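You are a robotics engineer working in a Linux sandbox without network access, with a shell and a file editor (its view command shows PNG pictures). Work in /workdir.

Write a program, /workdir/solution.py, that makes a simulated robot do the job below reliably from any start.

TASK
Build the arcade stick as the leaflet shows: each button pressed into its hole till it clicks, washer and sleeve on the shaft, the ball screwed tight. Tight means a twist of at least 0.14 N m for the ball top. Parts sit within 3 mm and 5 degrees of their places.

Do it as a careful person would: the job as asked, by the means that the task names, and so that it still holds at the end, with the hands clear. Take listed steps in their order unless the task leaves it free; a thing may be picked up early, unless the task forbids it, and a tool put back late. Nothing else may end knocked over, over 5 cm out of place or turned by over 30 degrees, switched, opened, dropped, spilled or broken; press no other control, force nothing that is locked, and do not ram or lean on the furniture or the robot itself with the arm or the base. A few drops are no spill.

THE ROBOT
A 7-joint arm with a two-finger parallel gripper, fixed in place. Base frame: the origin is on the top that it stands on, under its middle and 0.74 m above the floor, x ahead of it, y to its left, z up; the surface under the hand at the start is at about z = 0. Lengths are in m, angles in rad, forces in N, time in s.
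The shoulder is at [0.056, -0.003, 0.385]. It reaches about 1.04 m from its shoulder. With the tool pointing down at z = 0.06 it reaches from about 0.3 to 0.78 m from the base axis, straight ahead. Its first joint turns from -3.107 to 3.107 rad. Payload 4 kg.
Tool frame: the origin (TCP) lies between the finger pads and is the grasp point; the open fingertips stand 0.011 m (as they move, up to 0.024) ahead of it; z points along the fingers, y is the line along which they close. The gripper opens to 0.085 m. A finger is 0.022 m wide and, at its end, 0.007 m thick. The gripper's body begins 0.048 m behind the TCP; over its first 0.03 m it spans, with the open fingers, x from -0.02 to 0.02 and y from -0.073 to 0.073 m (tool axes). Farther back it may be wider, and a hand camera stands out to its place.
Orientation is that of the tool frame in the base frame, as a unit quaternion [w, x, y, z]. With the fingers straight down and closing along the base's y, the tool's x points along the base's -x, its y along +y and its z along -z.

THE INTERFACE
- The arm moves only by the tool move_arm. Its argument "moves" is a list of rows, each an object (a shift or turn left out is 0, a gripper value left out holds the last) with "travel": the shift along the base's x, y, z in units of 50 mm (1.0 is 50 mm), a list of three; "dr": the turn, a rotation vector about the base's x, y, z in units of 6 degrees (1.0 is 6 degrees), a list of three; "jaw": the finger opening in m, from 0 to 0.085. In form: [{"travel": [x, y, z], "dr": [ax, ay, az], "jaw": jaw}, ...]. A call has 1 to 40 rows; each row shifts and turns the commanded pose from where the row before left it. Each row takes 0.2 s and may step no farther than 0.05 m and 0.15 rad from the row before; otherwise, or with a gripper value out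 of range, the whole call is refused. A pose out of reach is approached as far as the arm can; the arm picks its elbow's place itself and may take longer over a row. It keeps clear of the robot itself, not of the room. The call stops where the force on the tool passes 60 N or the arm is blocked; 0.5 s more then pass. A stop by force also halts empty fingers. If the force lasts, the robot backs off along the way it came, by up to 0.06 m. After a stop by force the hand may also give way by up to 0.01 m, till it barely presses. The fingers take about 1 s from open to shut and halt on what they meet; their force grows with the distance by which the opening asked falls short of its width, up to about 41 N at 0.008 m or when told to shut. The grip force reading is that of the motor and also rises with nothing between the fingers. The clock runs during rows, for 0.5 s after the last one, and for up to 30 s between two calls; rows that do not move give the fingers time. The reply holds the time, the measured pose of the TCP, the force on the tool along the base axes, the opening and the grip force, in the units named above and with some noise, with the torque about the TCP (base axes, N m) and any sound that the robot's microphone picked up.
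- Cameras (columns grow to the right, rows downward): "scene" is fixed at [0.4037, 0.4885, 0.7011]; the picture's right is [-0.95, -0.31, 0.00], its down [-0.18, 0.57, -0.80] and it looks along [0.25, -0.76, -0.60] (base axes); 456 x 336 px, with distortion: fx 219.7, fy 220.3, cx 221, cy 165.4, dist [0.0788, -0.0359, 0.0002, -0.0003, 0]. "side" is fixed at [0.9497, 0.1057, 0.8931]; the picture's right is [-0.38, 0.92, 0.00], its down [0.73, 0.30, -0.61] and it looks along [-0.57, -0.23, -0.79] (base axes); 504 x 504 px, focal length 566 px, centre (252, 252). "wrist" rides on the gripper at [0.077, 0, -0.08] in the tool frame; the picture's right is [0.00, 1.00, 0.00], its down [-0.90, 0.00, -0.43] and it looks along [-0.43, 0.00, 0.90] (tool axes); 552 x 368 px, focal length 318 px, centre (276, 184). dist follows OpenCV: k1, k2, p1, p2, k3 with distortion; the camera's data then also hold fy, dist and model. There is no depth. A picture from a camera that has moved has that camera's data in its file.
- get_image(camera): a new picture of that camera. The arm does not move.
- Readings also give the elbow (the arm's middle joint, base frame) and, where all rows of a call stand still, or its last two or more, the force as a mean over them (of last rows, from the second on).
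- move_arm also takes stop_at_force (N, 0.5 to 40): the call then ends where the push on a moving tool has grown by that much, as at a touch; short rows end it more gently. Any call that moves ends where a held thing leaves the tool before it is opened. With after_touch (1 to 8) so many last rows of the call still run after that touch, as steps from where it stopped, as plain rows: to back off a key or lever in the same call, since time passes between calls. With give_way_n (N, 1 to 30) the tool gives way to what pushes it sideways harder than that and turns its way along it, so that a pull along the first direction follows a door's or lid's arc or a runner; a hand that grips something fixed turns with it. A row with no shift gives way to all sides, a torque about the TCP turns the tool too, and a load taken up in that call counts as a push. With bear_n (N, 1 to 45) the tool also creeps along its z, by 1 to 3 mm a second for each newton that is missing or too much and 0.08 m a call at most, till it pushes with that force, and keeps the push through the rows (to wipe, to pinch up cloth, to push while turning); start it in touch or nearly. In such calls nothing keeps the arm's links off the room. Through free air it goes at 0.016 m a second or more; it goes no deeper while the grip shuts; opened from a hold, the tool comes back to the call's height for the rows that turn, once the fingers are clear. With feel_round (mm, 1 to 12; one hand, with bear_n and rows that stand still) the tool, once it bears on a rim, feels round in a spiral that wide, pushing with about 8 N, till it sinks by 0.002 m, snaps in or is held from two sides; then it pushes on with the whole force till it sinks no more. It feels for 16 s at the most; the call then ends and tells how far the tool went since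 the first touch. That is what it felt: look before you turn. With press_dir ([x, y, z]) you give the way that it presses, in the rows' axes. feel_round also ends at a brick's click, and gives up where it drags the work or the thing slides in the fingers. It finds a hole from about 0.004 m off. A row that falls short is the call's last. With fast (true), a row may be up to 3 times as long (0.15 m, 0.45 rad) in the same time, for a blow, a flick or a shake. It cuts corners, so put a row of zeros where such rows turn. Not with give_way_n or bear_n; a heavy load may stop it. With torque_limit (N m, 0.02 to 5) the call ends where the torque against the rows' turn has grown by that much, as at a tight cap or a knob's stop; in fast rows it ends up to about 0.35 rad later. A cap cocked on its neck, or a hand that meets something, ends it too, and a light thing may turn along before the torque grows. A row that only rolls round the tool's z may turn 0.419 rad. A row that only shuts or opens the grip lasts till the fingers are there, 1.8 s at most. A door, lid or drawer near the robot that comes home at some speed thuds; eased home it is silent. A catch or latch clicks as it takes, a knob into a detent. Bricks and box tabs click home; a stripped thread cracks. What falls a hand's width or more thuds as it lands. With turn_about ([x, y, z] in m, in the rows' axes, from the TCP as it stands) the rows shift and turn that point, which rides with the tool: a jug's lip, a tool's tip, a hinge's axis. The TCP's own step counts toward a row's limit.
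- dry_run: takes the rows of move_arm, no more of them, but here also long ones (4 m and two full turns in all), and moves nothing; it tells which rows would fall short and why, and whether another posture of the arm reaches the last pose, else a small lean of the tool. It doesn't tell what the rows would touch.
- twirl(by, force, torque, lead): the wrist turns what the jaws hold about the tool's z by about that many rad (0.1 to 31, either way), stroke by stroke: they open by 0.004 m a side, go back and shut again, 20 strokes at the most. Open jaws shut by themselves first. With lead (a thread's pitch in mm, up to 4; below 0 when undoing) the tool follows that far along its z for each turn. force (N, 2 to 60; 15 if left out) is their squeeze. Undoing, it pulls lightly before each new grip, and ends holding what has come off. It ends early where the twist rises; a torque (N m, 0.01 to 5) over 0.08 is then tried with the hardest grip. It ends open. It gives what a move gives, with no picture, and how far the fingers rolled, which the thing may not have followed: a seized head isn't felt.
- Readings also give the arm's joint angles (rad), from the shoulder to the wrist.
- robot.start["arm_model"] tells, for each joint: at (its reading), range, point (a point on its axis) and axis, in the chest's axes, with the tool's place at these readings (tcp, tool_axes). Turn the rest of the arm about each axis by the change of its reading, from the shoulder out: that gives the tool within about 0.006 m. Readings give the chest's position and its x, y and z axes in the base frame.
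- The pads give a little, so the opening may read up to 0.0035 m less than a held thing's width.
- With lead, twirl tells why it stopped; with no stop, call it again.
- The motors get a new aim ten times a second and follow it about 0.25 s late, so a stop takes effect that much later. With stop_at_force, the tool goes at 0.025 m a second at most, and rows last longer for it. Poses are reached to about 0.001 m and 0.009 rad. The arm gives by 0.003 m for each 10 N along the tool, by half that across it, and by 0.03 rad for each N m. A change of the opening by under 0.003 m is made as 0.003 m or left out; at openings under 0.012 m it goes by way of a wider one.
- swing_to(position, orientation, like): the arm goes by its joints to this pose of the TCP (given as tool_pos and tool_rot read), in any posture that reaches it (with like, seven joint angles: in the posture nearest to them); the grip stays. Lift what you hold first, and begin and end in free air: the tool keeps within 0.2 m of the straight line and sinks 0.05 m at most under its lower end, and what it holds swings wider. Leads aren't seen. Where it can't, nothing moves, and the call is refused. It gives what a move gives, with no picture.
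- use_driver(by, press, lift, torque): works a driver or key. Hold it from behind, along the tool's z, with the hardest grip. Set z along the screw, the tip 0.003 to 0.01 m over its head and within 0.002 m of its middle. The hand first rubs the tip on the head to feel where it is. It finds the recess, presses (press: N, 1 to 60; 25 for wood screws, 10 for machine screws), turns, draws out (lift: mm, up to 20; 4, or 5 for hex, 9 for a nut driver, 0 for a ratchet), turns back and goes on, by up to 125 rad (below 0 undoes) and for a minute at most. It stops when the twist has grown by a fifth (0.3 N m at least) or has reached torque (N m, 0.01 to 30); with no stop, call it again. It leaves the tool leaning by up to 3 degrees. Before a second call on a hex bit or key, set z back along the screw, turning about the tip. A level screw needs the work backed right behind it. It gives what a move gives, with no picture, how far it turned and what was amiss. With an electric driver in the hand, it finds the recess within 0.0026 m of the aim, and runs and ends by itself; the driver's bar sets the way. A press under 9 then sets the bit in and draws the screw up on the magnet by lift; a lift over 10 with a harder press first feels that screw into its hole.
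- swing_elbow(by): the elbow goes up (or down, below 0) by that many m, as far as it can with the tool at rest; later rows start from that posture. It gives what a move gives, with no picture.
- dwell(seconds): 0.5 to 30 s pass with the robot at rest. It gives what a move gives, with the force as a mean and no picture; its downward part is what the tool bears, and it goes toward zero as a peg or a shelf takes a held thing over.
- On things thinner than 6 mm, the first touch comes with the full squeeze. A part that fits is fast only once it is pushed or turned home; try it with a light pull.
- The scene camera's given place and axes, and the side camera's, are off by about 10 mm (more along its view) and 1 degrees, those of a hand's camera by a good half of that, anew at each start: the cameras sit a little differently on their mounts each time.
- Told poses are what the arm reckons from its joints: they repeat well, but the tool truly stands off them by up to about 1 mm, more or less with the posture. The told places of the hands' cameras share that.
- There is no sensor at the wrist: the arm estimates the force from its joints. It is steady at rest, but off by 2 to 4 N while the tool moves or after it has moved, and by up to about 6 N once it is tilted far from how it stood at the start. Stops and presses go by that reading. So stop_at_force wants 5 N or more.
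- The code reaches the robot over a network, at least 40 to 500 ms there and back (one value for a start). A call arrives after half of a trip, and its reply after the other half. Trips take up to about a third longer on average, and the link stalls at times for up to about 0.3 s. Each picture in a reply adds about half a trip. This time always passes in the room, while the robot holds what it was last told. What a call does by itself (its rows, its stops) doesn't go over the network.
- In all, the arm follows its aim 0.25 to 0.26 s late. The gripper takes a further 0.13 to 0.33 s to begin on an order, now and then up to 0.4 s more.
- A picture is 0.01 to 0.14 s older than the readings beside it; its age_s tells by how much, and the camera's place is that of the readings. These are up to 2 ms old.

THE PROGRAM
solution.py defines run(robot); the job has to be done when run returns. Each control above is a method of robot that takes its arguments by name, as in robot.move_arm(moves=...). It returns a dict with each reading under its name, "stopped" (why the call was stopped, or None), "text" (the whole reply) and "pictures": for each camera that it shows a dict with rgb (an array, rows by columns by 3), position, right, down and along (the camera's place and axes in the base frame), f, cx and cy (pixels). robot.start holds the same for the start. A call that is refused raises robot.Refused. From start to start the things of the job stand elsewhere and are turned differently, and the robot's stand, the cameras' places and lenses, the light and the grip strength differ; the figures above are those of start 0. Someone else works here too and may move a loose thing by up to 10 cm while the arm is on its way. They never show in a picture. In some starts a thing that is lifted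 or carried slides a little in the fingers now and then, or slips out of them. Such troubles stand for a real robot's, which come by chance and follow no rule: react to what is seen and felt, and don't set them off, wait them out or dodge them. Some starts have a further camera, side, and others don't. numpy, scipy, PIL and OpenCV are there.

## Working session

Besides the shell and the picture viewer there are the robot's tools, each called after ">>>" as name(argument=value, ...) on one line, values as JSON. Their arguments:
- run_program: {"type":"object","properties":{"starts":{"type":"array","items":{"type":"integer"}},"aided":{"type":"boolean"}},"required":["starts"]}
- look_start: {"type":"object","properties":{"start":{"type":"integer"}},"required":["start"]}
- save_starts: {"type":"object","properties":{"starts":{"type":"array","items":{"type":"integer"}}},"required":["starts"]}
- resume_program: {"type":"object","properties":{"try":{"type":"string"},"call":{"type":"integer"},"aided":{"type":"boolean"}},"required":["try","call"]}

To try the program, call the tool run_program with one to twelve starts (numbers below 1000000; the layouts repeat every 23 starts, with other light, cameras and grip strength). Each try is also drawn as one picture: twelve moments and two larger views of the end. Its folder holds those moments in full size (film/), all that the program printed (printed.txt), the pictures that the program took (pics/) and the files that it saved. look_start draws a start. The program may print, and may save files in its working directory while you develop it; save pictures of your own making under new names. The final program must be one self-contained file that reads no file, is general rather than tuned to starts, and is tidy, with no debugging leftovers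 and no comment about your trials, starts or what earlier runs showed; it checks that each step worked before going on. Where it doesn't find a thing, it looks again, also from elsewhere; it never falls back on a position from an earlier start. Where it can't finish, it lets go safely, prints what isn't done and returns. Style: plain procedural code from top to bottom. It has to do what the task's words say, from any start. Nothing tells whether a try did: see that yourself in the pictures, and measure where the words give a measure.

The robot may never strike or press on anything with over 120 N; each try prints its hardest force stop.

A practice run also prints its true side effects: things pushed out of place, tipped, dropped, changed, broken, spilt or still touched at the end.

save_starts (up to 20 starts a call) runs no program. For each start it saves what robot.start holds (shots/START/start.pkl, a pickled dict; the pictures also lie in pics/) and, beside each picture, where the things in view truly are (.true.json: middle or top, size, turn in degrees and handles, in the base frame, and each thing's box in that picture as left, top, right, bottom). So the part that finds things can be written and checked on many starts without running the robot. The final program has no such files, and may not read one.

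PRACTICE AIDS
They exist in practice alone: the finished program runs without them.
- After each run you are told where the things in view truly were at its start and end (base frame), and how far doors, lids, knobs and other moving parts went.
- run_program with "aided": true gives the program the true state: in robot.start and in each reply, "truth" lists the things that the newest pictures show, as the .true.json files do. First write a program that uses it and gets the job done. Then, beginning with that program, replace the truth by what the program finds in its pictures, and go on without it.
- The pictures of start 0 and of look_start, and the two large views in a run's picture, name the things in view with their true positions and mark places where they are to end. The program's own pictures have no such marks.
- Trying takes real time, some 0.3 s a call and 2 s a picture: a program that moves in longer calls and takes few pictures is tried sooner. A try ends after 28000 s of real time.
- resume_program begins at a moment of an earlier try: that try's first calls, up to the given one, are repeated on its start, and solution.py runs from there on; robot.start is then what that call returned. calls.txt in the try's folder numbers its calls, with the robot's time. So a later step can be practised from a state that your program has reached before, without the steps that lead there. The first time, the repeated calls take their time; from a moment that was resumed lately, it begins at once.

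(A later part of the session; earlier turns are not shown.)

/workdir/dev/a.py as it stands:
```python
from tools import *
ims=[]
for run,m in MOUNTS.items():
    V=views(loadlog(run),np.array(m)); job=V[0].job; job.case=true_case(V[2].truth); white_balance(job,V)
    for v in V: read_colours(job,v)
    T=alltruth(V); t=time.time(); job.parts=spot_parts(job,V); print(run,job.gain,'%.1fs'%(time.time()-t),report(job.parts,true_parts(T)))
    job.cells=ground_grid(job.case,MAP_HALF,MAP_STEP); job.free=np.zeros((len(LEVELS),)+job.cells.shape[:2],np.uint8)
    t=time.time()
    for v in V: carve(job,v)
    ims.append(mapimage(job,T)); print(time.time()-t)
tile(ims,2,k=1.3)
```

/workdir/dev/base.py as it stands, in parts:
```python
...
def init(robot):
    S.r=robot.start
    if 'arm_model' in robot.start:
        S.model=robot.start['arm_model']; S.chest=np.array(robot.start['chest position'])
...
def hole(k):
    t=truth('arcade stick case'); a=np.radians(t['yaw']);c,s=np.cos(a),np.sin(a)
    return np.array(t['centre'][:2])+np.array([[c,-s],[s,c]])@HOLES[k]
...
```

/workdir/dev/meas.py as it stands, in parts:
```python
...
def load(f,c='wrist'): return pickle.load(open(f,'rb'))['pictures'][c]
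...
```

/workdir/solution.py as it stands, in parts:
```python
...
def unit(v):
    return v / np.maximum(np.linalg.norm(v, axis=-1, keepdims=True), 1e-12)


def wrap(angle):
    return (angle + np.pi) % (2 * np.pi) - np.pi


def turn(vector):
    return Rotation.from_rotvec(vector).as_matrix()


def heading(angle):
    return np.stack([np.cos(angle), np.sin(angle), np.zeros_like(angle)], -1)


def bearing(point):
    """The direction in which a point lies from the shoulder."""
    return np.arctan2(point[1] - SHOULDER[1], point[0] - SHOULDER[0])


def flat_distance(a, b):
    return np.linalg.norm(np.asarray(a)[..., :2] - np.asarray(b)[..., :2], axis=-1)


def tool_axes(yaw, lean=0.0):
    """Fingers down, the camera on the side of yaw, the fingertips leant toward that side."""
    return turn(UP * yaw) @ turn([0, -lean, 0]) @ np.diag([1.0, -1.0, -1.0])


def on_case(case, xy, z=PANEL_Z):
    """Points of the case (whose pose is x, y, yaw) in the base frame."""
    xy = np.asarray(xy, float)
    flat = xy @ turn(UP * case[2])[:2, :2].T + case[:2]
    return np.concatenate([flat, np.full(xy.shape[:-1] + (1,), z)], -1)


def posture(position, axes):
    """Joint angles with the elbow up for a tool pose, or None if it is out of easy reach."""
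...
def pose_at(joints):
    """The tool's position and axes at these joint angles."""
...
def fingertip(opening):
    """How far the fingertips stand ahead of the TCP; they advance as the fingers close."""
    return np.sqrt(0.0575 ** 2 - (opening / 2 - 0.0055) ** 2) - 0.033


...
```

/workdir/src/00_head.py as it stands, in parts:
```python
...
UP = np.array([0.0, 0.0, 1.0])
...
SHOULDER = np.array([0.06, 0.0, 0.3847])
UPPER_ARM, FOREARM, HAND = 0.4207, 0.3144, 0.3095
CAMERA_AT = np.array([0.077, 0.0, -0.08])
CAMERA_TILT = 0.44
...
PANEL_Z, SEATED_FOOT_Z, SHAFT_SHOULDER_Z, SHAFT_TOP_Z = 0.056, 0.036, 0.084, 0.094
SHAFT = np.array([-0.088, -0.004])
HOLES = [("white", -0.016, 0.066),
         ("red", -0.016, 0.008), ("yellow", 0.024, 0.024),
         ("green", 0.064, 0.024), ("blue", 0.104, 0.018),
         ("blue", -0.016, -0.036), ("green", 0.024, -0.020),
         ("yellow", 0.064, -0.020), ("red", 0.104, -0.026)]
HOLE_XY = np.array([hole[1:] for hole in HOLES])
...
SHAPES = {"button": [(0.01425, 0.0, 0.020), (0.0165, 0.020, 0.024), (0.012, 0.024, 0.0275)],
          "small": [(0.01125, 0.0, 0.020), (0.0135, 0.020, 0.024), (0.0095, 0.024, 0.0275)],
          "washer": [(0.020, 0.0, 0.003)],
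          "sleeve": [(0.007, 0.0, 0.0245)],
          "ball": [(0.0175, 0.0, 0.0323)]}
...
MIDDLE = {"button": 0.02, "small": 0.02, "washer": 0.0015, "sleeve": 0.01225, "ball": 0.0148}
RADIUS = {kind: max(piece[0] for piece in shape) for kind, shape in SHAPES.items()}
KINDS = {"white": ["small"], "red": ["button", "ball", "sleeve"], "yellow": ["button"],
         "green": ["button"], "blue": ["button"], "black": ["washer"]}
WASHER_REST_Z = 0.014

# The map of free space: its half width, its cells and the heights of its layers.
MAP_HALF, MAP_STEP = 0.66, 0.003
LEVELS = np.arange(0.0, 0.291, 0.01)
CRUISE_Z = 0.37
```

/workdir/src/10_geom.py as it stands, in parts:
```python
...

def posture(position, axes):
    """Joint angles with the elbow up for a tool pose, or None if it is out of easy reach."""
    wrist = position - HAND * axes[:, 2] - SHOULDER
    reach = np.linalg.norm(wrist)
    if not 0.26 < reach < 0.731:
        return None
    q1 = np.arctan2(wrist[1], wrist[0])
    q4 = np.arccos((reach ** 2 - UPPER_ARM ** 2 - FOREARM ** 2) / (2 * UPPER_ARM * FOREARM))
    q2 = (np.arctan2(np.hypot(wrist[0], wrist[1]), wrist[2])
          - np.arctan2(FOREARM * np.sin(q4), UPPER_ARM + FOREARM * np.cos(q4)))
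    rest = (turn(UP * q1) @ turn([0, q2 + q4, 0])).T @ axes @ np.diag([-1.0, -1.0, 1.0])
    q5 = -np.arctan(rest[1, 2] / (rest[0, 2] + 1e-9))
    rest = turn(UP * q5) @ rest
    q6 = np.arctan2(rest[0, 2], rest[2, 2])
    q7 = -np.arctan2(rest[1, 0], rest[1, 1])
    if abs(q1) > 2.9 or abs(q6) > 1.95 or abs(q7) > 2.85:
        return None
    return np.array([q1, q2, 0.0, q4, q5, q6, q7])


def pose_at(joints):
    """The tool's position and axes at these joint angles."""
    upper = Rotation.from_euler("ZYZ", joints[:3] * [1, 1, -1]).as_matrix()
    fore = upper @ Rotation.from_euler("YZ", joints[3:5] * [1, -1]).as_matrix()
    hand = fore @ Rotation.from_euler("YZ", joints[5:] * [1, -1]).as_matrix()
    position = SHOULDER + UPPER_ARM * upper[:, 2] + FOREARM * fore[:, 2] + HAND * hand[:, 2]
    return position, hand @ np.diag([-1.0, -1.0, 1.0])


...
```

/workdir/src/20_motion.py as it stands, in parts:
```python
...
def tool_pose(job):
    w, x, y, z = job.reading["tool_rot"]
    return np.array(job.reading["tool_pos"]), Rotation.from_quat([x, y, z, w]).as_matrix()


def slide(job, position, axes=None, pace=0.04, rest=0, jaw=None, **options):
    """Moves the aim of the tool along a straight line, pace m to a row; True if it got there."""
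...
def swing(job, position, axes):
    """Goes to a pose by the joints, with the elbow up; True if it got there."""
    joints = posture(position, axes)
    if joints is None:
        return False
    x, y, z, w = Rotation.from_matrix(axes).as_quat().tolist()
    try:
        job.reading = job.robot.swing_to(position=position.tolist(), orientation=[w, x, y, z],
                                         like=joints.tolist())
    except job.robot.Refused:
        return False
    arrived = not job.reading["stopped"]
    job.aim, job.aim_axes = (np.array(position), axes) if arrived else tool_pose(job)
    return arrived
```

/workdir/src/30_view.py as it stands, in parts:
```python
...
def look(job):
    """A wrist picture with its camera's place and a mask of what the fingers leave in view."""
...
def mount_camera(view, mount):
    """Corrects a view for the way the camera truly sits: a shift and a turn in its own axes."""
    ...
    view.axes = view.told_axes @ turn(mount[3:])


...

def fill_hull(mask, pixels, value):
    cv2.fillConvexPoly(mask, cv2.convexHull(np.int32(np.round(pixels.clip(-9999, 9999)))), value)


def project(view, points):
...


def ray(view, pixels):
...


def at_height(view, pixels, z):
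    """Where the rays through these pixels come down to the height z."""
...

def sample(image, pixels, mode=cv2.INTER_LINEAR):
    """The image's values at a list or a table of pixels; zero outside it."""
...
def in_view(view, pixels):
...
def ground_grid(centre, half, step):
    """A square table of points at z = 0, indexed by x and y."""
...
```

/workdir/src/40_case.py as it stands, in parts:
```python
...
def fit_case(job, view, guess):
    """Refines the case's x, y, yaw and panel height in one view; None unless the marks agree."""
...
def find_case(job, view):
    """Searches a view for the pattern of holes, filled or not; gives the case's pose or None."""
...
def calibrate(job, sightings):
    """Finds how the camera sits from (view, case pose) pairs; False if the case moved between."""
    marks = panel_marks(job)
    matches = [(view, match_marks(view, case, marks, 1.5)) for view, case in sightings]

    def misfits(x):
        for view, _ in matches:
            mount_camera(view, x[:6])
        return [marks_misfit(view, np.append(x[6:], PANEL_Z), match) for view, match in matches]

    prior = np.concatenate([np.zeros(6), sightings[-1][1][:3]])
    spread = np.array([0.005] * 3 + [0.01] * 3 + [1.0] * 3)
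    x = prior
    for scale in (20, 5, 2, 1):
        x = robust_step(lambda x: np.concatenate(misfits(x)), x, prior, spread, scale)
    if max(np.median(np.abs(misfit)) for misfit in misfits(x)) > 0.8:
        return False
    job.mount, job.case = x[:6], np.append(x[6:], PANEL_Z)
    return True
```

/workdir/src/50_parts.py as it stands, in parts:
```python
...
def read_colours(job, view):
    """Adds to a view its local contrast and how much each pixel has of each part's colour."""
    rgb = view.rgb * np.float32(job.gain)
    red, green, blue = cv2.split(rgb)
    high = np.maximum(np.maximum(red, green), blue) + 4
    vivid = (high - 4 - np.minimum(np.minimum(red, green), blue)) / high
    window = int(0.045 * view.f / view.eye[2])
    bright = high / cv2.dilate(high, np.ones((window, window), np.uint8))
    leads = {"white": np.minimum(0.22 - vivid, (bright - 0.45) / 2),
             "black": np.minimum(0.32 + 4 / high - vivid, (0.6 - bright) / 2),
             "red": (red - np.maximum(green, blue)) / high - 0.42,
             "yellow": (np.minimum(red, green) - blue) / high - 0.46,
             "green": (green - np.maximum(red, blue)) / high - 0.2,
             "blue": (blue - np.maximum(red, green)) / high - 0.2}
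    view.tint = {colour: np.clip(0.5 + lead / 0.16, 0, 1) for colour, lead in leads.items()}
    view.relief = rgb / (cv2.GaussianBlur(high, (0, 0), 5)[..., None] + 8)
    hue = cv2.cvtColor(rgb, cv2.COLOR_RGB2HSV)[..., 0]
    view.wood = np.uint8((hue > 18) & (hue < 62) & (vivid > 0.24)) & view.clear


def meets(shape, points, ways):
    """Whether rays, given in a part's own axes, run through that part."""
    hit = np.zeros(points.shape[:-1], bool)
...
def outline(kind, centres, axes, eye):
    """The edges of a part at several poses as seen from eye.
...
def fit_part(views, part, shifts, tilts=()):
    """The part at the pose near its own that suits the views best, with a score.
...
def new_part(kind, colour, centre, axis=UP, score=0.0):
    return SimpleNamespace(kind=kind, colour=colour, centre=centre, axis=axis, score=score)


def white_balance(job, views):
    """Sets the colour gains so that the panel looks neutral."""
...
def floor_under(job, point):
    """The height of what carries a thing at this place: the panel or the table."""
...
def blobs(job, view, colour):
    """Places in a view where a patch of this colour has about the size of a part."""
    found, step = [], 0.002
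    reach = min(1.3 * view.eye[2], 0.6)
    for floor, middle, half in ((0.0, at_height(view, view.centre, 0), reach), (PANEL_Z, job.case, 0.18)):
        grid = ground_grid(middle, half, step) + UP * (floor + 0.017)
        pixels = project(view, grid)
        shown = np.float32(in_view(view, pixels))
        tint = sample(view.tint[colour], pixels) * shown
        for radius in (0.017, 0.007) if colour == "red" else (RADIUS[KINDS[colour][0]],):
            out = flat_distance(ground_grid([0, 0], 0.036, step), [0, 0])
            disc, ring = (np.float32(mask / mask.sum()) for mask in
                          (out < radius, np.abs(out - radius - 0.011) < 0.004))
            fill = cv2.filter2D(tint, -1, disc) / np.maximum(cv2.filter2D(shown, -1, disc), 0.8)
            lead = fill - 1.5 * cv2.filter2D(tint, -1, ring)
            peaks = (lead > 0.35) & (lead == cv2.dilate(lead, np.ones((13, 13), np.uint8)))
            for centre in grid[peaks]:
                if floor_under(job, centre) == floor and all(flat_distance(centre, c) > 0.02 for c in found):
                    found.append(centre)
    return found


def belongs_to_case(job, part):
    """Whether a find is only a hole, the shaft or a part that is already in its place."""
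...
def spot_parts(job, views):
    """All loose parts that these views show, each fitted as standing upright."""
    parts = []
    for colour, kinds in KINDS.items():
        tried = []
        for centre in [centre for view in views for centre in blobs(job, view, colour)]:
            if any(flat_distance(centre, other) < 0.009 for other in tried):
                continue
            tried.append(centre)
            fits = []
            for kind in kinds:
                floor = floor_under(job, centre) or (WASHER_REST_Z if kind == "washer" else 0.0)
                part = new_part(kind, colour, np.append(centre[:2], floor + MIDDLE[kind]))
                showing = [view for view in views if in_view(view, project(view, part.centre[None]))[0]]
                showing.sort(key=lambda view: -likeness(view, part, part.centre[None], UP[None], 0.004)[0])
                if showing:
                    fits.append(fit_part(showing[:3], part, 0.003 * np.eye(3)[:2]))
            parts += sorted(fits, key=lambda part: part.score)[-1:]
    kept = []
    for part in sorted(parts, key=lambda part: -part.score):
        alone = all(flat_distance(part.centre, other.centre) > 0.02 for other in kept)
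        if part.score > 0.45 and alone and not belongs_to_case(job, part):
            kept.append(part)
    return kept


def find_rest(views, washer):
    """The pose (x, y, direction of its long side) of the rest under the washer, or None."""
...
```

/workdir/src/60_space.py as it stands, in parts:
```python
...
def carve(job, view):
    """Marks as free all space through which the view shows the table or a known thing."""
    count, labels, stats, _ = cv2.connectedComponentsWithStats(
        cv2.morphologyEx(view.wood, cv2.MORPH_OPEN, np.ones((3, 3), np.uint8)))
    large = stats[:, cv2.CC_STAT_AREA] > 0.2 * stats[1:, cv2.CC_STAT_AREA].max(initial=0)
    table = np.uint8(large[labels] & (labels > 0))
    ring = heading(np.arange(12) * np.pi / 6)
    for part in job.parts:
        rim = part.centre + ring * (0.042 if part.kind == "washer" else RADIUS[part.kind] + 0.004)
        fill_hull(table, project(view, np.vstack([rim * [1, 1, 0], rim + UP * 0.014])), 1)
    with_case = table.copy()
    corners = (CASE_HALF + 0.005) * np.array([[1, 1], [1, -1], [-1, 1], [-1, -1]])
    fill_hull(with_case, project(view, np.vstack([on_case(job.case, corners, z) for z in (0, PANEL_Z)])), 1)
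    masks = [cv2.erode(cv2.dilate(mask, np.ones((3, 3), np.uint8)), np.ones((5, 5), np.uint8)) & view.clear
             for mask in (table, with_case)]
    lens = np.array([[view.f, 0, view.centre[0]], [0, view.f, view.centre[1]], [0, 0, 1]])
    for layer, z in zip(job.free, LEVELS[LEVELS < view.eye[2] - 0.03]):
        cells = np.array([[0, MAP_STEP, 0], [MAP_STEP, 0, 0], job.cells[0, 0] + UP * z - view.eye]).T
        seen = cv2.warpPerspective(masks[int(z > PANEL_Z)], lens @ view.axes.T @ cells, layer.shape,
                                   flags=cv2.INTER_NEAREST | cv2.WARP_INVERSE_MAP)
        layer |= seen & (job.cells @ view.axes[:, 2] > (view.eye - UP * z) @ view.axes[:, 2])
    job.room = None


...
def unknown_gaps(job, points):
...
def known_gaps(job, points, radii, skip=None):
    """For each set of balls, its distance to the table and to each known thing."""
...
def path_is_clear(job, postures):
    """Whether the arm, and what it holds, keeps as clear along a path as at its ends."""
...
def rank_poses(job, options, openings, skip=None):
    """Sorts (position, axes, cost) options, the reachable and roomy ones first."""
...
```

View /workdir/view/a.png

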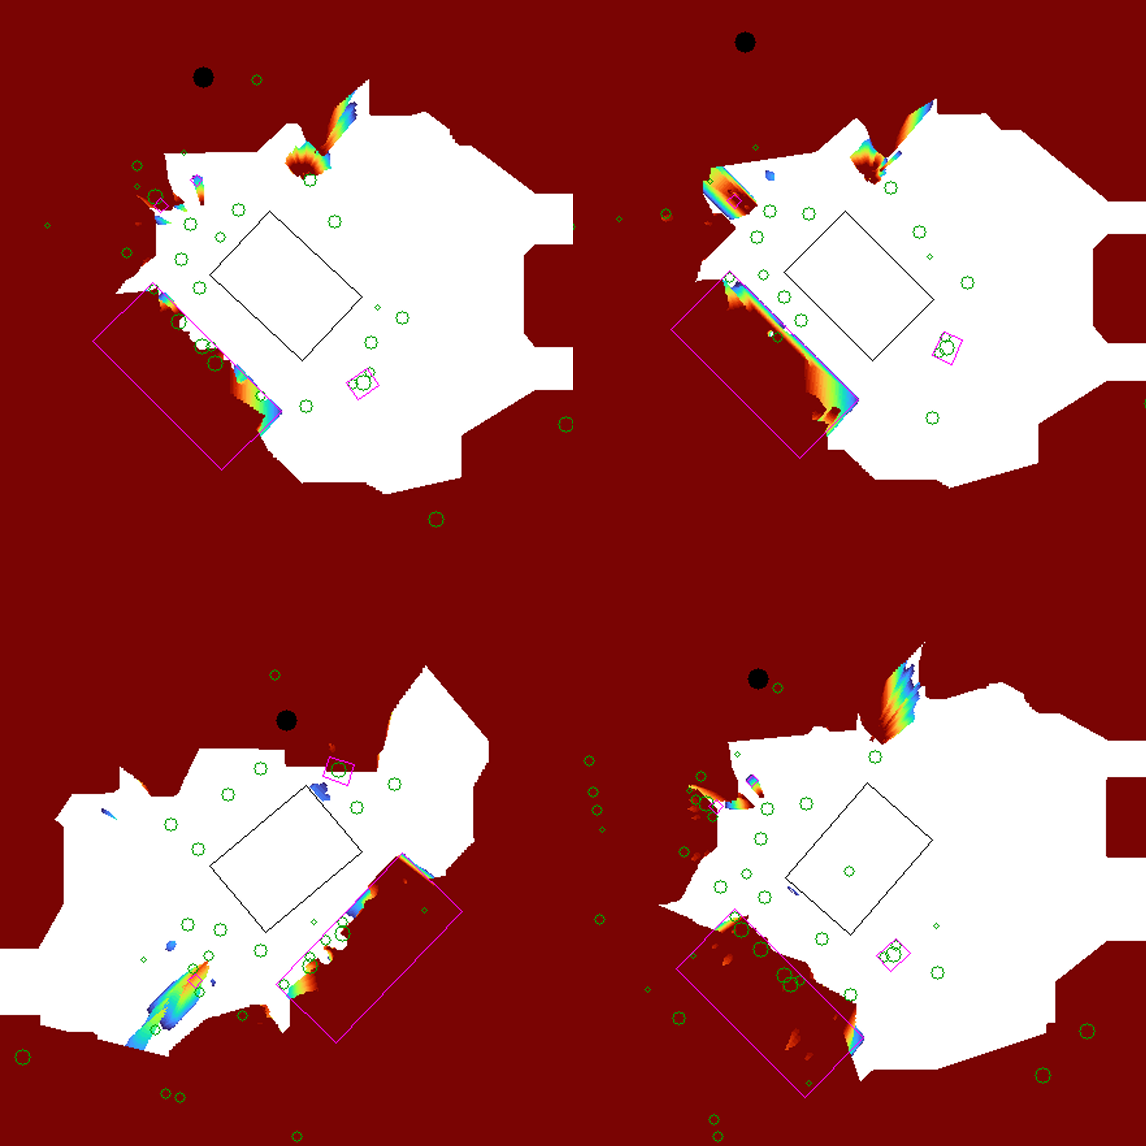

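```bash
cd /workdir && python - <<'E'
s=open('src/50_parts.py').read()
s=s.replace('''    view.wood = np.uint8((hue > 18) & (hue < 62) & (vivid > 0.24)) & view.clear
''','''    wood = np.uint8((hue > 18) & (hue < 62) & (vivid > 0.24)) & view.clear
    _, labels, stats, _ = cv2.connectedComponentsWithStats(cv2.morphologyEx(wood, cv2.MORPH_OPEN, square(3)))
    areas = np.append(0, stats[1:, cv2.CC_STAT_AREA])
    view.table = np.uint8(areas > max(0.15 * areas.max(), 4000))[labels]
''').replace('np.ones((window, window), np.uint8)','square(window)').replace('np.ones((13, 13), np.uint8)','square(13)')
s=s.replace("its local contrast and how much each pixel has of each part's colour","its local contrast, where it shows each part's colour and where the table")
s=s.replace('''        for radius in (0.017, 0.007) if colour == "red" else (RADIUS[KINDS[colour][0]],):
            out = flat_distance(ground_grid([0, 0], 0.036, step), [0, 0])
''','''        ground = view.tint["white"] if floor else view.table
        for radius in (0.017, 0.007) if colour == "red" else (RADIUS[KINDS[colour][0]],):
''').replace('''    reach = min(1.3 * view.eye[2], 0.6)
''','''    reach = min(1.3 * view.eye[2], 0.6)
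    out = flat_distance(ground_grid([0, 0], 0.036, step), [0, 0])
    circle = heading(np.arange(24) * np.pi / 12)
''').replace('''                if floor_under(job, centre) == floor and all(flat_distance(centre, c) > 0.02 for c in found):
                    found.append(centre)
''','''                around = project(view, centre + circle * (radius + (0.026 if colour == "black" else 0.01)))
                if (floor_under(job, centre) == floor and sample(ground, around).mean() > 0.3
                        and all(flat_distance(centre, other) > 0.02 for other in found)):
                    found.append(centre)
''').replace('''        alone = all(flat_distance(part.centre, other.centre) > 0.02 for other in kept)
        if part.score > 0.45 and alone and not belongs_to_case(job, part):
''','''        plain = part.colour in ("white", "black")
        alone = all(flat_distance(part.centre, other.centre) > (0.035 if plain and other.kind == "washer" else 0.02)
                    for other in kept)
        if part.score > (0.53 if plain else 0.45) and alone and not belongs_to_case(job, part):
''')
s+='''

def resting_poses(kind):
    """The ways a part can lie on something level: the height of its centre, and its axis."""
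    poses = [(MIDDLE[kind], UP)]
    if kind in ("button", "small"):
        poses.append((BUTTON_HEIGHT - MIDDLE[kind], -UP))
        poses += [(RADIUS[kind], unit(way + 0.12 * UP)) for way in heading(np.arange(6) * np.pi / 3)]
    elif kind == "sleeve":
        poses += [(RADIUS[kind], way) for way in heading(np.arange(3) * np.pi / 3)]
    elif kind == "washer":
        poses.insert(0, (WASHER_REST_Z + MIDDLE[kind], UP))
    return poses


def examine(job, views, part):
    """Tells from close views what a part of this colour truly is and how it lies."""
    pixel, floor = project(views[-1], part.centre), floor_under(job, part.centre)
    fits = []
    for kind in KINDS[part.colour]:
        for rank, (height, axis) in enumerate(resting_poses(kind)):
            guess = new_part(kind, part.colour, at_height(views[-1], pixel, floor + height), axis)
            spins = [0.4 * np.cross(UP, axis)] if abs(axis[2]) < 0.5 else []
            fit = fit_part(views, guess, 0.004 * np.eye(3)[:2], spins)
            eased = fit_part(views, fit, [*0.0007 * np.eye(3)[:2], 0.002 * ray(views[-1], pixel)])
            fit.score = max(fit.score, eased.score)
            fits.append((fit.score - 0.04 * (rank > 0), fit))
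    return max(fits, key=lambda fit: fit[0])[1]
'''
open('src/50_parts.py','w').write(s)
s=open('src/60_space.py').read()
a=s.index('    count, labels, stats'); b=s.index('    ring = heading(np.arange(12)')
s=s[:a]+'    table = view.table.copy()\n'+s[b:]
s=s.replace('np.ones((3, 3), np.uint8)','square(3)').replace('np.ones((5, 5), np.uint8)','square(5)')
open('src/60_space.py','w').write(s)
s=open('src/30_view.py').read()
s=s.replace('''def fill_hull(''','''def square(side):
    return np.ones((side, side), np.uint8)


def fill_hull(''')
open('src/30_view.py','w').write(s)
s=open('src/00_head.py').read()
s=s.replace('WASHER_REST_Z = 0.014\n','''BUTTON_HEIGHT, WASHER_REST_Z = 0.0286, 0.014
GRIP_DEPTH = {"button": 0.0055, "small": 0.0055, "washer": 0.0055, "sleeve": 0.004, "ball": 0.008}
''')
open('src/00_head.py','w').write(s)
s=open('src/40_case.py').read()
s=s.replace('np.array([0.005] * 3 + [0.01] * 3 + [1.0] * 3)','np.array([0.005, 0.005, 0.01] + [0.01] * 3 + [1.0] * 3)')
s+='''

def track_case(job, view):
    """Brings the case's pose up to date; False if this view doesn't show it well enough."""
    case = fit_case(job, view, np.append(job.case[:3], PANEL_Z))
    if case is None:
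        case = find_case(job, view)
    if case is not None:
        job.case = case
    return case is not None
'''
open('src/40_case.py','w').write(s)
E
cat >> src/20_motion.py <<'E'


def set_jaw(job, opening):
    job.reading = job.robot.move_arm(moves=[{"jaw": float(opening)}, {}])


def rise_to(job, z):
    """Lifts the tool to this height, unless it is higher already."""
    if job.aim[2] < z - 0.002:
        slide(job, raised(job.aim, job.aim_axes, z))


def lower(job, depth, force, pace=0.005):
    """Goes down by depth or until something pushes back; True if nothing did."""
    return slide(job, job.aim - UP * depth, pace=pace, stop_at_force=force)


def raised(position, axes, z):
    """The position at least z high, drawn in or pushed out till the arm stands easily."""
    position = np.append(position[:2], max(position[2], z))
    wrist = position - HAND * axes[:, 2]
    out, up = flat_distance(wrist, SHOULDER), wrist[2] - SHOULDER[2]
    least = np.sqrt(max(FOREARM ** 2 - (up - UPPER_ARM) ** 2, 0.261 ** 2 - up ** 2, 0))
    return position + heading(bearing(wrist)) * (np.clip(out, least, np.sqrt(0.73 ** 2 - up ** 2)) - out)


def travel(job, position, axes):
    """Goes up, over and down to a pose, no higher than the things between call for."""
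    path = None
    for z in (0.0, 0.13, 0.17, 0.22, 0.29, CRUISE_Z):
        ends = [posture(raised(*pose, z), pose[1]) for pose in ((job.aim, job.aim_axes), (position, axes))]
        if ends[0] is not None and ends[1] is not None:
            path, height = np.linspace(*ends, 25), z
            if job.free is not None and path_is_clear(job, path):
                break
    if path is None:
        return False
    rise_to(job, height)
    legs = int(np.abs(path[-1] - path[0])[:6].max() / 0.9) + 1
    for joints in np.linspace(path[0], path[-1], legs + 1)[1:]:
        if not swing(job, *pose_at(joints)):
            return False
    return np.linalg.norm(position - job.aim) < 0.001 or slide(job, position)
E
cat > src/70_search.py <<'E'


# ---------------------------------------------------------------- looking round

def overlook(job, target):
    """A view of a place on the table from high up, or None if the arm can't get there."""
    middle = on_case(job.case, [0, 0], 0)
    away = np.append(target[:2], 0) - middle
    eye = middle + unit(away) * min(np.linalg.norm(away), 0.28) + UP * 0.5
    way = bearing(eye)
    for lean in np.arange(-0.1, 1.0, 0.05):
        axes = tool_axes(way, lean)
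        position = raised(eye - axes @ CAMERA_AT, axes, CRUISE_Z)
        ahead = (middle + away - position - axes @ CAMERA_AT) @ heading(way)
        if lean - CAMERA_TILT + 0.1 > np.arctan2(ahead, 0.5):
            break
    return look(job) if travel(job, position, axes) else None


def views_round(job, radius, count):
    """Views of places on a circle round the case."""
    middle = on_case(job.case, [0, 0], 0)
    ways = heading(bearing(middle) + np.arange(count) * 2 * np.pi / count)
    views = [overlook(job, middle + radius * way) for way in ways]
    return [view for view in views if view is not None]


def sweep_for_case(job):
    """Looks over the table in a fan of directions until the case shows."""
    first = bearing(job.aim if job.case is None else job.case)
    for lean in (0.55, 0.15, 0.9):
        for offset in (0, 0.7, -0.7, 1.4, -1.4, 2.1):
            way = first - np.copysign(1, first) * offset
            axes = tool_axes(way, lean)
            position = raised(SHOULDER * [1, 1, 0] + 0.36 * heading(way), axes, 0.4)
            case = find_case(job, look(job)) if abs(way) < 1.9 and travel(job, position, axes) else None
            if case is not None:
                job.case = case
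                return True
    return False


def get_bearings(job):
    """Finds the case, calibrates the camera on its panel, and takes stock of the table."""
    for _ in range(4):
        if job.case is None and not sweep_for_case(job):
            return False
        above = on_case(job.case, [0, 0], 0.22)
        views = []
        for move, roll in ((travel, -1.9), (swing, 0), (swing, 1.9)):
            axes = tool_axes(bearing(above) + roll)
            if move(job, raised(above, axes, 0), axes):
                views.append(look(job))
        views += views_round(job, 0.3, 7)
        sightings = [(view, find_case(job, view)) for view in views]
        sightings = [sighting for sighting in sightings if sighting[1] is not None]
        if len(sightings) >= 3 and calibrate(job, sightings):
            for view in views:
                mount_camera(view, job.mount)
            white_balance(job, views)
            for view in views:
                read_colours(job, view)
            take_stock(job, views)
            return True
        job.case = sightings[-1][1] if sightings else None
    return False


def take_stock(job, views):
    """Lists the loose parts and maps the free space anew."""
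    job.parts = spot_parts(job, views)
    job.cells = ground_grid(job.case, MAP_HALF, MAP_STEP)
    job.free = np.zeros((len(LEVELS),) + job.cells.shape[:2], np.uint8)
    for view in views:
        carve(job, view)


def search(job, radius=0.3):
    """Looks the whole table over again."""
    set_jaw(job, 0.085)
    view = overlook(job, job.case)
    if (view is not None and track_case(job, view)) or sweep_for_case(job):
        take_stock(job, [look(job)] + views_round(job, radius, 7))


def take_note(job, view):
    """Brings the case, the list of parts and the map up to date with one more view."""
    track_case(job, view)
    fresh = spot_parts(job, [view])
    kept = []
    for part in job.parts:
        pixels = project(view, part.centre + 0.7 * RADIUS[part.kind] * heading(np.arange(8) * np.pi / 4))
        ground = view.tint["white"] if floor_under(job, part.centre) else view.table
        bare = sample(ground, pixels) * (1 - sample(view.tint[part.colour], pixels)) * in_view(view, pixels)
        again = [new for new in fresh
                 if new.colour == part.colour and flat_distance(new.centre, part.centre) < 0.025]
        if again and flat_distance(again[0].centre, part.centre) > 0.005 and again[0].score > 0.6:
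            kept.append(again[0])
        elif again or bare.mean() < 0.7:
            kept.append(part)
    job.parts = kept + [new for new in fresh if new.score > 0.55
                        and all(flat_distance(new.centre, part.centre) > 0.025 for part in kept)]
    carve(job, view)
E
cat > src/80_handle.py <<'E'


# ---------------------------------------------------------------- picking up and putting down

def skew(axis):
    """How far the hand must lean to set upright a part that has this axis in the tool frame."""
    return np.arctan2(axis[0], -axis[2])


def first_reachable(job, poses, height):
    """Travels to height over the first of these poses that the arm can get down to."""
    for pose in poses[:12]:
        if travel(job, raised(pose.position, pose.axes, pose.position[2] + height), pose.axes):
            return pose
    return None


def grasps(job, part):
    """The tool poses from which a part can be gripped by its sides, the best first."""
    width = 2 * RADIUS[part.kind]
    if abs(part.axis[2]) > 0.98:
        yaws = bearing(part.centre) + np.arange(36) * np.pi / 18
    else:
        yaws = np.arctan2(part.axis[1], part.axis[0]) + np.array([0, np.pi])
    headroom = part.centre[2] - floor_under(job, part.centre) - 0.001
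    options = []
    for lean in np.arange(-8, 12) / 10:
        back = 0.005 * np.sin(lean)
        dip = GRIP_DEPTH[part.kind] * np.cos(lean) + (0.011 - abs(back)) * abs(np.sin(lean))
        grip = np.array([-back, 0, fingertip(width) - GRIP_DEPTH[part.kind]])
        for yaw in yaws:
            axes = tool_axes(yaw, lean)
            askew = abs(skew(part.axis @ axes))
            options.append((part.centre - axes @ grip + UP * max(dip - headroom, 0), axes,
                            1.5 * askew + (askew > EASY_SKEW) + 0.6 * lean ** 2))
    return rank_poses(job, options, [width, width + 0.012], part)


def replace_part(job, old, new):
    job.parts = [part for part in job.parts if part is not old] + ([new] if new else [])


def nearest_part(job, colour, place, reach):
    near = [part for part in job.parts if part.colour == colour and flat_distance(part.centre, place) < reach]
    return min(near, key=lambda part: flat_distance(part.centre, place), default=None)


def look_closely(job, part):
    """Looks at a part from where the hand is; gives it as it now lies, or None if it isn't there."""
    view = look(job)
    take_note(job, view)
    listed = nearest_part(job, part.colour, part.centre, 0.025)
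    if listed is None:
        return None
    seen = examine(job, [view], listed)
    print("seen", seen.colour, seen.kind, seen.centre.round(4), seen.axis.round(2), round(seen.score, 2))  #D
    replace_part(job, listed, seen if seen.score > 0.55 else None)
    if seen.kind == "washer" and 0.01 < seen.centre[2] < 0.02 and seen.score > 0.55:
        rest = find_rest([view], seen)
        print("rest", rest)  #D
        job.rest = job.rest if rest is None else rest
    return seen if seen.score > 0.55 else None


def pick_up(job, part, kind):
    """Grips a listed part if it proves to be of this kind; True if it is then in the hand."""
    set_jaw(job, 0.085)
    poses = grasps(job, part)
    for offset in (0.06, 0.14):
        if poses and poses[0].doubt < 0.008:
            view = overlook(job, part.centre + offset * unit(part.centre - on_case(job.case, [0, 0])))
            if view is not None:
                carve(job, view)
                poses = grasps(job, part)
    for _ in range(3):
        pose = first_reachable(job, poses, 0.085)
        if pose is None:
            replace_part(job, part, None)
            return False
        print("grasp", pose.joints.round(2), "lean", round(skew(UP @ pose.axes), 2), "doubt", round(pose.doubt, 3))  #D
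        part = look_closely(job, part)
        if part is None or part.kind != kind:
            return False
        poses = grasps(job, part)
        same = [other for other in poses[:4] if np.abs(other.axes - pose.axes).max() < 0.1]
        if same:
            break
    else:
        return False
    axes, grip = same[0].axes, part.centre - same[0].position
    slide(job, same[0].position + UP * 0.04, axes)
    seen = look_closely(job, part)
    if seen is None or seen.kind != kind or np.linalg.norm(seen.centre - part.centre) > 0.006:
        return False
    width = 2 * RADIUS[kind]
    goal = job.aim + seen.centre - grip - tool_pose(job)[0]
    slide(job, goal + UP * 0.035, jaw=width + 0.012, rest=3)
    lower(job, job.aim[2] - goal[2], 9)
    if job.aim[2] < goal[2] + 0.003:
        set_jaw(job, 0)
        position, axes = tool_pose(job)
        job.held = new_part(kind, seen.colour, (seen.centre - position) @ axes * [1, 0, 1],
                            unit(seen.axis @ axes * [1, 0, 1]))
        if still_held(job):
            replace_part(job, seen, None)
        else:
            set_jaw(job, width + 0.012)
    slide(job, goal + UP * 0.05, pace=0.015)
    return still_held(job)


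def still_held(job):
    """Whether the fingers still have the part between them."""
    if job.held and not -0.004 < job.reading["gripper_width"] - 2 * RADIUS[job.held.kind] < 0.002:
        print("LOST", job.held.kind, job.reading["gripper_width"])  #D
        job.held, job.stale = None, True
    return job.held is not None


def held_part(job):
    """The part in the hand, in the base frame."""
    position, axes = tool_pose(job)
    return new_part(job.held.kind, job.held.colour, position + axes @ job.held.centre, axes @ job.held.axis)


def check_hold(job, view):
    """Measures how the part sits in the fingers, and hides it from the rest of the view."""
    position, axes = tool_pose(job)
    part = held_part(job)
    steady = fit_part([view], part, axes.T[:2] * [[0.001], [0.0005]])
    slid = fit_part([view], part, axes.T * [[0.004], [0.0005], [0.004]], [0.15 * np.cross(axes[:, 1], part.axis)])
    print("hold", (job.held.centre * 1000).round(1), *[(((p.centre - position) @ axes * 1000).round(1).tolist(), round(float(skew(p.axis @ axes)), 2), round(float(p.score), 2)) for p in (steady, slid)])  #D
    moved = slid.score > steady.score + 0.1 or np.linalg.norm(steady.centre - part.centre) > 0.002
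    part = slid if moved else steady
    job.held.centre = (part.centre - position) @ axes
    if part.kind != "ball":
        job.held.axis = part.axis @ axes
    edge = outline(part.kind, part.centre[None], part.axis[None], view.eye)[0][0]
    fill_hull(view.clear, project(view, part.centre + 1.1 * (edge - part.centre)), 0)


def placings(job, spots, axis_lean=0.0):
    """Tool poses that put the held part's centre on one of these (place, cost) spots."""
    width = 2 * RADIUS[job.held.kind]
    options = []
    for yaw in bearing(spots[0][0]) + np.arange(36) * np.pi / 18:
        axes = tool_axes(yaw, skew(job.held.axis) - axis_lean)
        options += [(place - axes @ job.held.centre, axes, cost) for place, cost in spots]
    return rank_poses(job, options, [width, width + 0.006])


def let_go(job):
    set_jaw(job, 2 * RADIUS[job.held.kind] + 0.006)
    job.held = None
    slide(job, job.aim + UP * 0.04, pace=0.015)


def free_spots(job):
    """Roomy places on the table beside the case, within easy reach."""
    points = job.cells[::6, ::6].reshape(-1, 1, 3)
    points = points[(flat_distance(points[:, 0], job.case) < 0.3)
                    & (np.abs(flat_distance(points[:, 0], SHOULDER) - 0.52) < 0.16)]
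    gaps = np.minimum(known_gaps(job, points, 0.0)[:, 1:].min(1), unknown_gaps(job, points)[:, 0])
    costs = 30 * (0.07 - gaps).clip(0) + 8 * known_gaps(job, points, 0.0)[:, 1]
    costs += flat_distance(points[:, 0], job.aim)
    spots = []
    for i in np.argsort(costs):
        if len(spots) < 6 and gaps[i] > 0.03 and all(flat_distance(points[i, 0], s[0]) > 0.05 for s in spots):
            spots.append((points[i, 0], costs[i]))
    return spots


def set_down(job):
    """Puts the held part on the table: upright, or on its side if it can't be turned that far."""
    kind, askew = job.held.kind, skew(job.held.axis)
    upright = abs(askew) < 1.15
    height = MIDDLE[kind] if upright else RADIUS[kind]
    spots = [(place + UP * (height + 0.001), cost) for place, cost in free_spots(job)]
    poses = placings(job, spots, 0.0 if upright else np.copysign(1.45, askew)) if spots else []
    if first_reachable(job, poses, 0.04) is None or not still_held(job):
        return False
    check_hold(job, look(job))
    lower(job, held_part(job).centre[2] - height - 0.006, 9)
    lower(job, 0.008, 6, pace=0.001)
    if still_held(job):
        job.parts.append(held_part(job))
        job.parts[-1].score = 2.0
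        let_go(job)
    return True


def fetch(job, kind, colour):
    """Gets such a part into the hand, nearly upright; False if that can't be done."""
    radii = [0.3, 0.45, 0.18, 0.6]
    for _ in range(12):
        if job.held and abs(skew(job.held.axis)) <= EASY_SKEW:
            return True
        if job.held and not set_down(job) and job.held:
            return False
        if job.stale:
            job.stale = False
            search(job)
        alike = [part for part in job.parts if part.colour == colour]
        found = [part for part in alike if part.kind == kind]
        found = found or [part for part in alike if not part.examined]
        if found:
            pick_up(job, max(found, key=lambda part: part.score), kind)
        elif radii:
            search(job, radii.pop(0))
        else:
            break
    return False
E
cat > src/90_build.py <<'E'


# ---------------------------------------------------------------- building

def foot_of(part):
    return part.centre - MIDDLE[part.kind] * part.axis


def line_up(job, place, entry_z, depths):
    """Brings the held part's foot just over a place on the case.

    Gives the height to which the foot can be taken from there, or None.
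    """
    for attempt in range(5):
        if not still_held(job):
            return None
        middle = MIDDLE[job.held.kind]
        spots = [(on_case(job.case, place, entry_z - depth + middle), 200 * (depths[0] - depth)) for depth in depths]
        pose = first_reachable(job, placings(job, spots), 0.12 - entry_z + depths[0] + 0.05 * attempt)
        if pose is None or not still_held(job):
            return None
        end_z = (pose.position + pose.axes @ job.held.centre)[2] - middle
        for gap_left in (0.01, 0.003):
            view = look(job)
            check_hold(job, view)
            if not track_case(job, view) or flat_distance(on_case(job.case, place), spots[0][0]) > 0.01:
                print("case lost or moved", job.case.round(4))  #D
                break
            position, axes = tool_pose(job)
            right = np.cross(axes @ job.held.axis, UP)
            right = turn(right if np.linalg.norm(right) > 0.05 else np.zeros(3))
            foot = position + right @ axes @ foot_of(job.held)
            shift = on_case(job.case, place, entry_z + gap_left) - foot
            print("case", job.case.round(4), "shift", (shift * 1000).round(1))  #D
            slide(job, job.aim + shift, right @ job.aim_axes, pace=0.015)
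            if not still_held(job):
                return None
        else:
            return end_z
    return None


def push_in(job, entry_z, end_z):
    """Takes the held part's foot down past entry_z to end_z, feeling for the way if it catches."""
    for _ in range(3):
        lower(job, foot_of(held_part(job))[2] - end_z, 8, pace=0.0015)
        if not still_held(job):
            return False
        z = foot_of(held_part(job))[2]
        print("pushed to", round(z, 4), "of", round(end_z, 4), job.reading["contact_force"])  #D
        if z < end_z + min(0.5 * (entry_z - end_z), 0.006):
            return True
        job.reading = job.robot.move_arm(moves=[{}] * 3, bear_n=8, feel_round=5, press_dir=[0, 0, -1])
        job.aim, job.aim_axes = tool_pose(job)
    return False


def put_on_case(job, kind, colour, place, entry_z, depths):
    """Fetches a part and takes it into its place on the case; it stays in the hand."""
    for attempt in range(6):
        if not fetch(job, kind, colour):
            return False
        end_z = line_up(job, place, entry_z, depths)
        if end_z is not None and push_in(job, entry_z, end_z):
            return True
        rise_to(job, 0.17)
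        if attempt % 2 and still_held(job):
            set_down(job)
            job.stale = True
    return False


def touch_height(job, place, top_z, force):
    """Presses on a place of the case with shut fingers; gives the height at which they stop."""
    tip = fingertip(0)
    above = on_case(job.case, place, top_z + tip + 0.025)
    axes = tool_axes(np.arctan2(job.aim_axes[1, 0], job.aim_axes[0, 0]))
    slide(job, np.append(above[:2], max(above[2], job.aim[2])), axes)
    set_jaw(job, 0)
    if lower(job, job.aim[2] - top_z - tip - 0.012, 8):
        lower(job, 0.014 + force / 2400, force, pace=0.001)
    return tool_pose(job)[0][2] - tip


def fit_button(job, index):
    """Sets a button into its hole and presses it till it clicks."""
    place, top_z = HOLE_XY[index], SEATED_FOOT_Z + BUTTON_HEIGHT
    if not put_on_case(job, "small" if index == 0 else "button", HOLES[index][0], place, PANEL_Z,
                       (0.012, 0.008, 0.004)):
        return None
    let_go(job)
    for force in (22, 36):
        proud = touch_height(job, place, top_z, force) - top_z
        clicked = "snap" in job.reading["text"] or "click" in job.reading["text"]
        print("pressed", index, round(proud, 4), clicked)  #D
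        slide(job, job.aim + UP * 0.03, pace=0.015)
        if abs(proud) < 0.0025 and (clicked or force > 30):
            job.filled.add(index)
            return True
    return False


def shows_on_shaft(job, kind, colour, foot_z):
    """Whether a look from above shows such a part on the shaft at this height."""
    rise_to(job, 0.135)
    set_jaw(job, 0.085)
    view = look(job)
    track_case(job, view)
    wanted = new_part(kind, colour, on_case(job.case, SHAFT, foot_z + MIDDLE[kind]))
    seen = fit_part([view], wanted, 0.001 * np.eye(3)[:2])
    print("on shaft", kind, round(seen.score, 2), ((seen.centre - wanted.centre) * 1000).round(1))  #D
    return seen.score > 0.55 and flat_distance(seen.centre, wanted.centre) < 0.003


def slip_on_shaft(job, kind, colour, foot_z, drop):
    """Takes the washer or the sleeve down the shaft and lets it go drop m over its seat."""
    depths = SHAFT_TOP_Z - foot_z - drop - np.array([0, 0.004, 0.008, 0.012])
    if not put_on_case(job, kind, colour, SHAFT, SHAFT_TOP_Z, depths):
        return None
    let_go(job)
    return shows_on_shaft(job, kind, colour, foot_z)


def screw_on_ball(job):
    """Sets the ball on the stud and turns it until it is tight."""
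    if not put_on_case(job, "ball", "red", SHAFT, SHAFT_TOP_Z, (0.005,)):
        return None
    job.held = None
    for _ in range(4):
        job.reading = job.robot.twirl(by=15, force=20, torque=BALL_TORQUE, lead=1.0)
        job.aim, job.aim_axes = tool_pose(job)
        print("twirl", job.reading["stopped"], job.aim.round(4))  #D
        if job.reading["stopped"]:
            break
    tight = "torque asked for" in (job.reading["stopped"] or "")
    rise_to(job, 0.17)
    top_z = SHAFT_SHOULDER_Z + SHAPES["ball"][0][2]
    proud = touch_height(job, SHAFT, top_z, 6) - top_z
    print("ball proud", round(proud, 4))  #D
    rise_to(job, 0.17)
    return tight and abs(proud) < 0.0025


def run(robot):
    job = SimpleNamespace(robot=robot, reading=robot.start, mount=np.zeros(6), gain=np.ones(3), case=None,
                          filled=set(), parts=[], rest=None, free=None, room=None, held=None, stale=False)
    job.aim, job.aim_axes = tool_pose(job)
    steps = [(f"{hole[0]} button {i + 1}", fit_button, (i,)) for i, hole in enumerate(HOLES)]
    steps += [("washer", slip_on_shaft, ("washer", "black", PANEL_Z, 0.006)),
              ("sleeve", slip_on_shaft, ("sleeve", "red", PANEL_Z + 0.003, 0.0)),
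              ("ball", screw_on_ball, ())]
    if get_bearings(job):
        failures = 0
        while steps and failures < 4:
            _, step, arguments = steps[0]
            print("STEP", steps[0][0], job.reading["time"])  #D
            outcome = step(job, *arguments)
            if outcome is None:
                break
            if outcome:
                steps, failures = steps[1:], 0
            else:
                job.stale, failures = True, failures + 1
    if job.held:
        set_down(job)
    rise_to(job, 0.25)
    print("Not done: " + ", ".join(step[0] for step in steps) if steps else "The arcade stick is built.")
E
python - <<'E'
s=open('/workdir/src/00_head.py').read()
s=s.replace('GRIP_DEPTH =','EASY_SKEW, BALL_TORQUE = 0.25, 0.35\nGRIP_DEPTH =')
open('/workdir/src/00_head.py','w').write(s)
s=open('/workdir/src/50_parts.py').read()
s=s.replace('axis=axis, score=score)','axis=axis, score=score, examined=False)').replace("            fit.score = max(fit.score, eased.score)\n","            fit.score, fit.examined = max(fit.score, eased.score), True\n")
open('/workdir/src/50_parts.py','w').write(s)
E
cat > dev/mk.sh <<'E'
#!/bin/sh
# mk.sh dev : with the recorder and the #D lines ; mk.sh : the clean program
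cd /workdir
if [ "$1" = dev ]; then cat src/*.py dev/wrap.py > solution.py; else cat src/*.py | grep -v '#D$' > solution.py; fi
python -m py_compile solution.py && wc -l solution.py
E
chmod +x dev/mk.sh; dev/mk.sh dev; cd dev; python a.py
```

```text
1353 solution.py
009_start1 [1.0041 0.9829 1.0135] 7.0s  bwa:86 rsl:67 rbu:69 ybu:70 gbu:77 bbu:88 bbu:81 gbu:75 ybu:54 rbu:67 wsm:75 rba:77  FALSE wsm:60 rsl:52
0.2860982418060303
009_start4 [0.9286 0.9648 1.1277] 6.8s  bwa:77 rsl:75 rbu:70 ybu:67 gbu:69 bbu:79 bbu:78 gbu:71 ybu:64 rbu:74 wsm:84 rba=AS=redbutton:72  FALSE rsl:59
0.29601240158081055
009_start14 [0.9881 0.9686 1.0449] 7.5s  bwa:63 rsl:76 rbu:79 ybu:56 gbu:65 bbu:83 bbu:67 gbu:72 ybu:74 rbu:70 wsm:82 rba:73  FALSE rsl:62
0.27901601791381836
009_start20 [0.9841 0.9867 1.0303] 7.4s  bwa:82 rsl:89 rbu:67 ybu:80 gbu:79 bbu:77 bbu:62 gbu:84 ybu:78 rbu:80 wsm:79 rba:82  FALSE rsl:58 bwa:55 bwa:53
0.3002629280090332
```

>>> run_program(starts=[1], aided=true)

```text
start 1: the program ran to its end; ended at 0 s after 0 calls; force stops 0; side effects: none; picture: runs/010_start1/film.png
truly, at the start (base frame, m): arcade stick case middle [0.541, 0.192, 0.047], turned -133.0 degrees; dust washer middle [0.767, 0.369, 0.016], turned -56.0 degrees; shaft sleeve middle [0.592, 0.401, 0.012], turned 23.0 degrees; red arcade button middle [0.366, 0.08, 0.014], turned -1.0 degrees; yellow arcade button middle [0.671, 0.386, 0.014], turned 40.0 degrees; green arcade button middle [0.546, -0.008, 0.014], turned 135.0 degrees; blue arcade button middle [0.481, -0.05, 0.014], turned -116.0 degrees; blue arcade button middle [0.394, 0.303, 0.014], turned -45.0 degrees; green arcade button middle [0.617, 0.461, 0.014], turned 176.0 degrees; yellow arcade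 button middle [0.3, 0.245, 0.014], turned -114.0 degrees; red arcade button middle [0.399, -0.03, 0.014], turned 130.0 degrees; small arcade button middle [0.428, 0.039, 0.014], turned -174.0 degrees; ball top middle [0.819, 0.236, 0.016], turned -80.0 degrees; black lotion pump middle [0.352, -0.093, 0.111], slid to -0.0 (shut 0.0, open 0.006); arcade stick leaflet middle [0.749, -0.036, 0.133], turned -135.0 degrees; black lotion top middle [0.356, -0.097, 0.053], turned 135.0 degrees
truly, at the end (base frame, m): arcade stick case middle [0.541, 0.192, 0.047], turned -133.0 degrees; dust washer middle [0.767, 0.369, 0.016], turned -56.0 degrees; shaft sleeve middle [0.592, 0.401, 0.012], turned 23.0 degrees; red arcade button middle [0.366, 0.08, 0.014], turned -1.0 degrees; yellow arcade button middle [0.671, 0.386, 0.014], turned 40.0 degrees; green arcade button middle [0.546, -0.008, 0.014], turned 135.0 degrees; blue arcade button middle [0.481, -0.05, 0.014], turned -116.0 degrees; blue arcade button middle [0.394, 0.303, 0.014], turned -45.0 degrees; green arcade button middle [0.617, 0.461, 0.014], turned 176.0 degrees; yellow arcade button middle [0.3, 0.245, 0.014], turned -114.0 degrees; red arcade button middle [0.399, -0.03, 0.014], turned 130.0 degrees; small arcade button middle [0.428, 0.039, 0.014], turned -174.0 degrees; ball top middle [0.819, 0.236, 0.016], turned -80.0 degrees; black lotion pump middle [0.352, -0.093, 0.111], slid to -0.0 (shut 0.0, open 0.006); arcade stick leaflet middle [0.749, -0.036, 0.133], turned -135.0 degrees; black lotion top middle [0.356, -0.097, 0.053], turned 135.0 degrees
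truly, parts that move: black lotion pump slides from 0 (shut) to 6 (open) mm: -0 at the start, -0 to -0 on the way, -0 at the end
Not done: white button 1, red button 2, yellow button 3, green button 4, blue button 5, blue button 6, green button 7, yellow button 8, red button 9, washer, sleeve, ball
```

```bash
cd /workdir && python - <<'E'
import pickle,numpy as np
print([ (np.round(pickle.load(open(f'shots/{s}/start.pkl','rb'))['joint angles'],1)[[1,6]].tolist(),round(pickle.load(open(f'shots/{s}/start.pkl','rb'))['tool_pos'][2],2)) for s in range(23)])
s=open('src/10_geom.py').read()
s=s.replace('''    """Joint angles with the elbow up for a tool pose, or None if it is out of easy reach."""''','''    """Joint angles with the elbow up for a tool pose, or None if it is out of reach."""''')
s=s.replace("    if abs(q1) > 2.9 or abs(q6) > 1.95 or abs(q7) > 2.85:","    if abs(q1) > 2.9 or abs(q6) > 1.95 or abs(q7) > most_roll:").replace("def posture(position, axes):","def posture(position, axes, most_roll=2.85):")
open('src/10_geom.py','w').write(s)
s=open('src/20_motion.py').read()
s=s.replace("posture(raised(*pose, z), pose[1]) for","posture(raised(*pose, z), pose[1], np.pi) for").replace("    joints = posture(position, axes)\n","    joints = posture(position, axes, np.pi)\n")
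open('src/20_motion.py','w').write(s)
print(pickle.load(open(f'shots/1/start.pkl','rb'))['arm_model']['range'])
E
wc -l src/*; dev/mk.sh dev
cat > dev/p.py <<'E'
import sys,pickle
for run in sys.argv[1].split(','):
    log=pickle.load(open(f'/workdir/runs/{run}/log.pkl','rb'))
    a,b=(int(sys.argv[2]),int(sys.argv[3])) if len(sys.argv)>3 else (0,10**9)
    for i,(n,kw,r,who) in enumerate(log):
        if not a<=i<=b: continue
        if n=='print': print(i,r['said'])
        elif 'refused' in r: print(i,n,'REFUSED',r['refused'][:100],who)
        else:
            ex=[l for l in r.get('text','').split('\n') if l.split(':')[0] not in('time','tool_pos','tool_rot','contact_force','torque','gripper_width','grasp_force','joint angles','elbow','chest position','chest axes',"joints allow a turn about the tool's z of") and 'mean' not in l] if n not in('get_image','start') else []
            if len(sys.argv)>4 or ex: print(i,n,who.split('<')[:3],r.get('tool_pos'),r.get('contact_force'),r.get('gripper_width'),[e[:110] for e in ex])
E
```

```text
[([0.6, -2.2], 0.3), ([0.7, 2.4], 0.29), ([0.6, 2.6], 0.35), ([0.5, -2.4], 0.34), ([0.7, 2.5], 0.29), ([0.6, -2.5], 0.29), ([0.6, -2.5], 0.33), ([0.5, -2.2], 0.37), ([0.3, -1.8], 0.36), ([0.5, -1.9], 0.31), ([0.6, 2.5], 0.3), ([0.6, -2.3], 0.3), ([0.5, -2.4], 0.31), ([0.6, -2.5], 0.29), ([0.5, -2.4], 0.36), ([0.6, 2.5], 0.37), ([0.4, -1.9], 0.32), ([0.4, 2.6], 0.37), ([0.6, -2.4], 0.31), ([0.3, -2.4], 0.3), ([0.6, 1.9], 0.28), ([0.4, -2.4], 0.32), ([0.6, -2.3], 0.31)]
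[[-3.05433, 3.05433], [-2.19911, 2.19911], [-3.05433, 3.05433], [0.03491, 2.53073], [-3.05433, 3.05433], [-2.04204, 2.04204], [-3.05433, 3.05433]]
   57 src/00_head.py
   83 src/10_geom.py
   85 src/20_motion.py
  109 src/30_view.py
  118 src/40_case.py
  243 src/50_parts.py
  144 src/60_space.py
  103 src/70_search.py
  212 src/80_handle.py
  167 src/90_build.py
 1321 total
1353 solution.py
```

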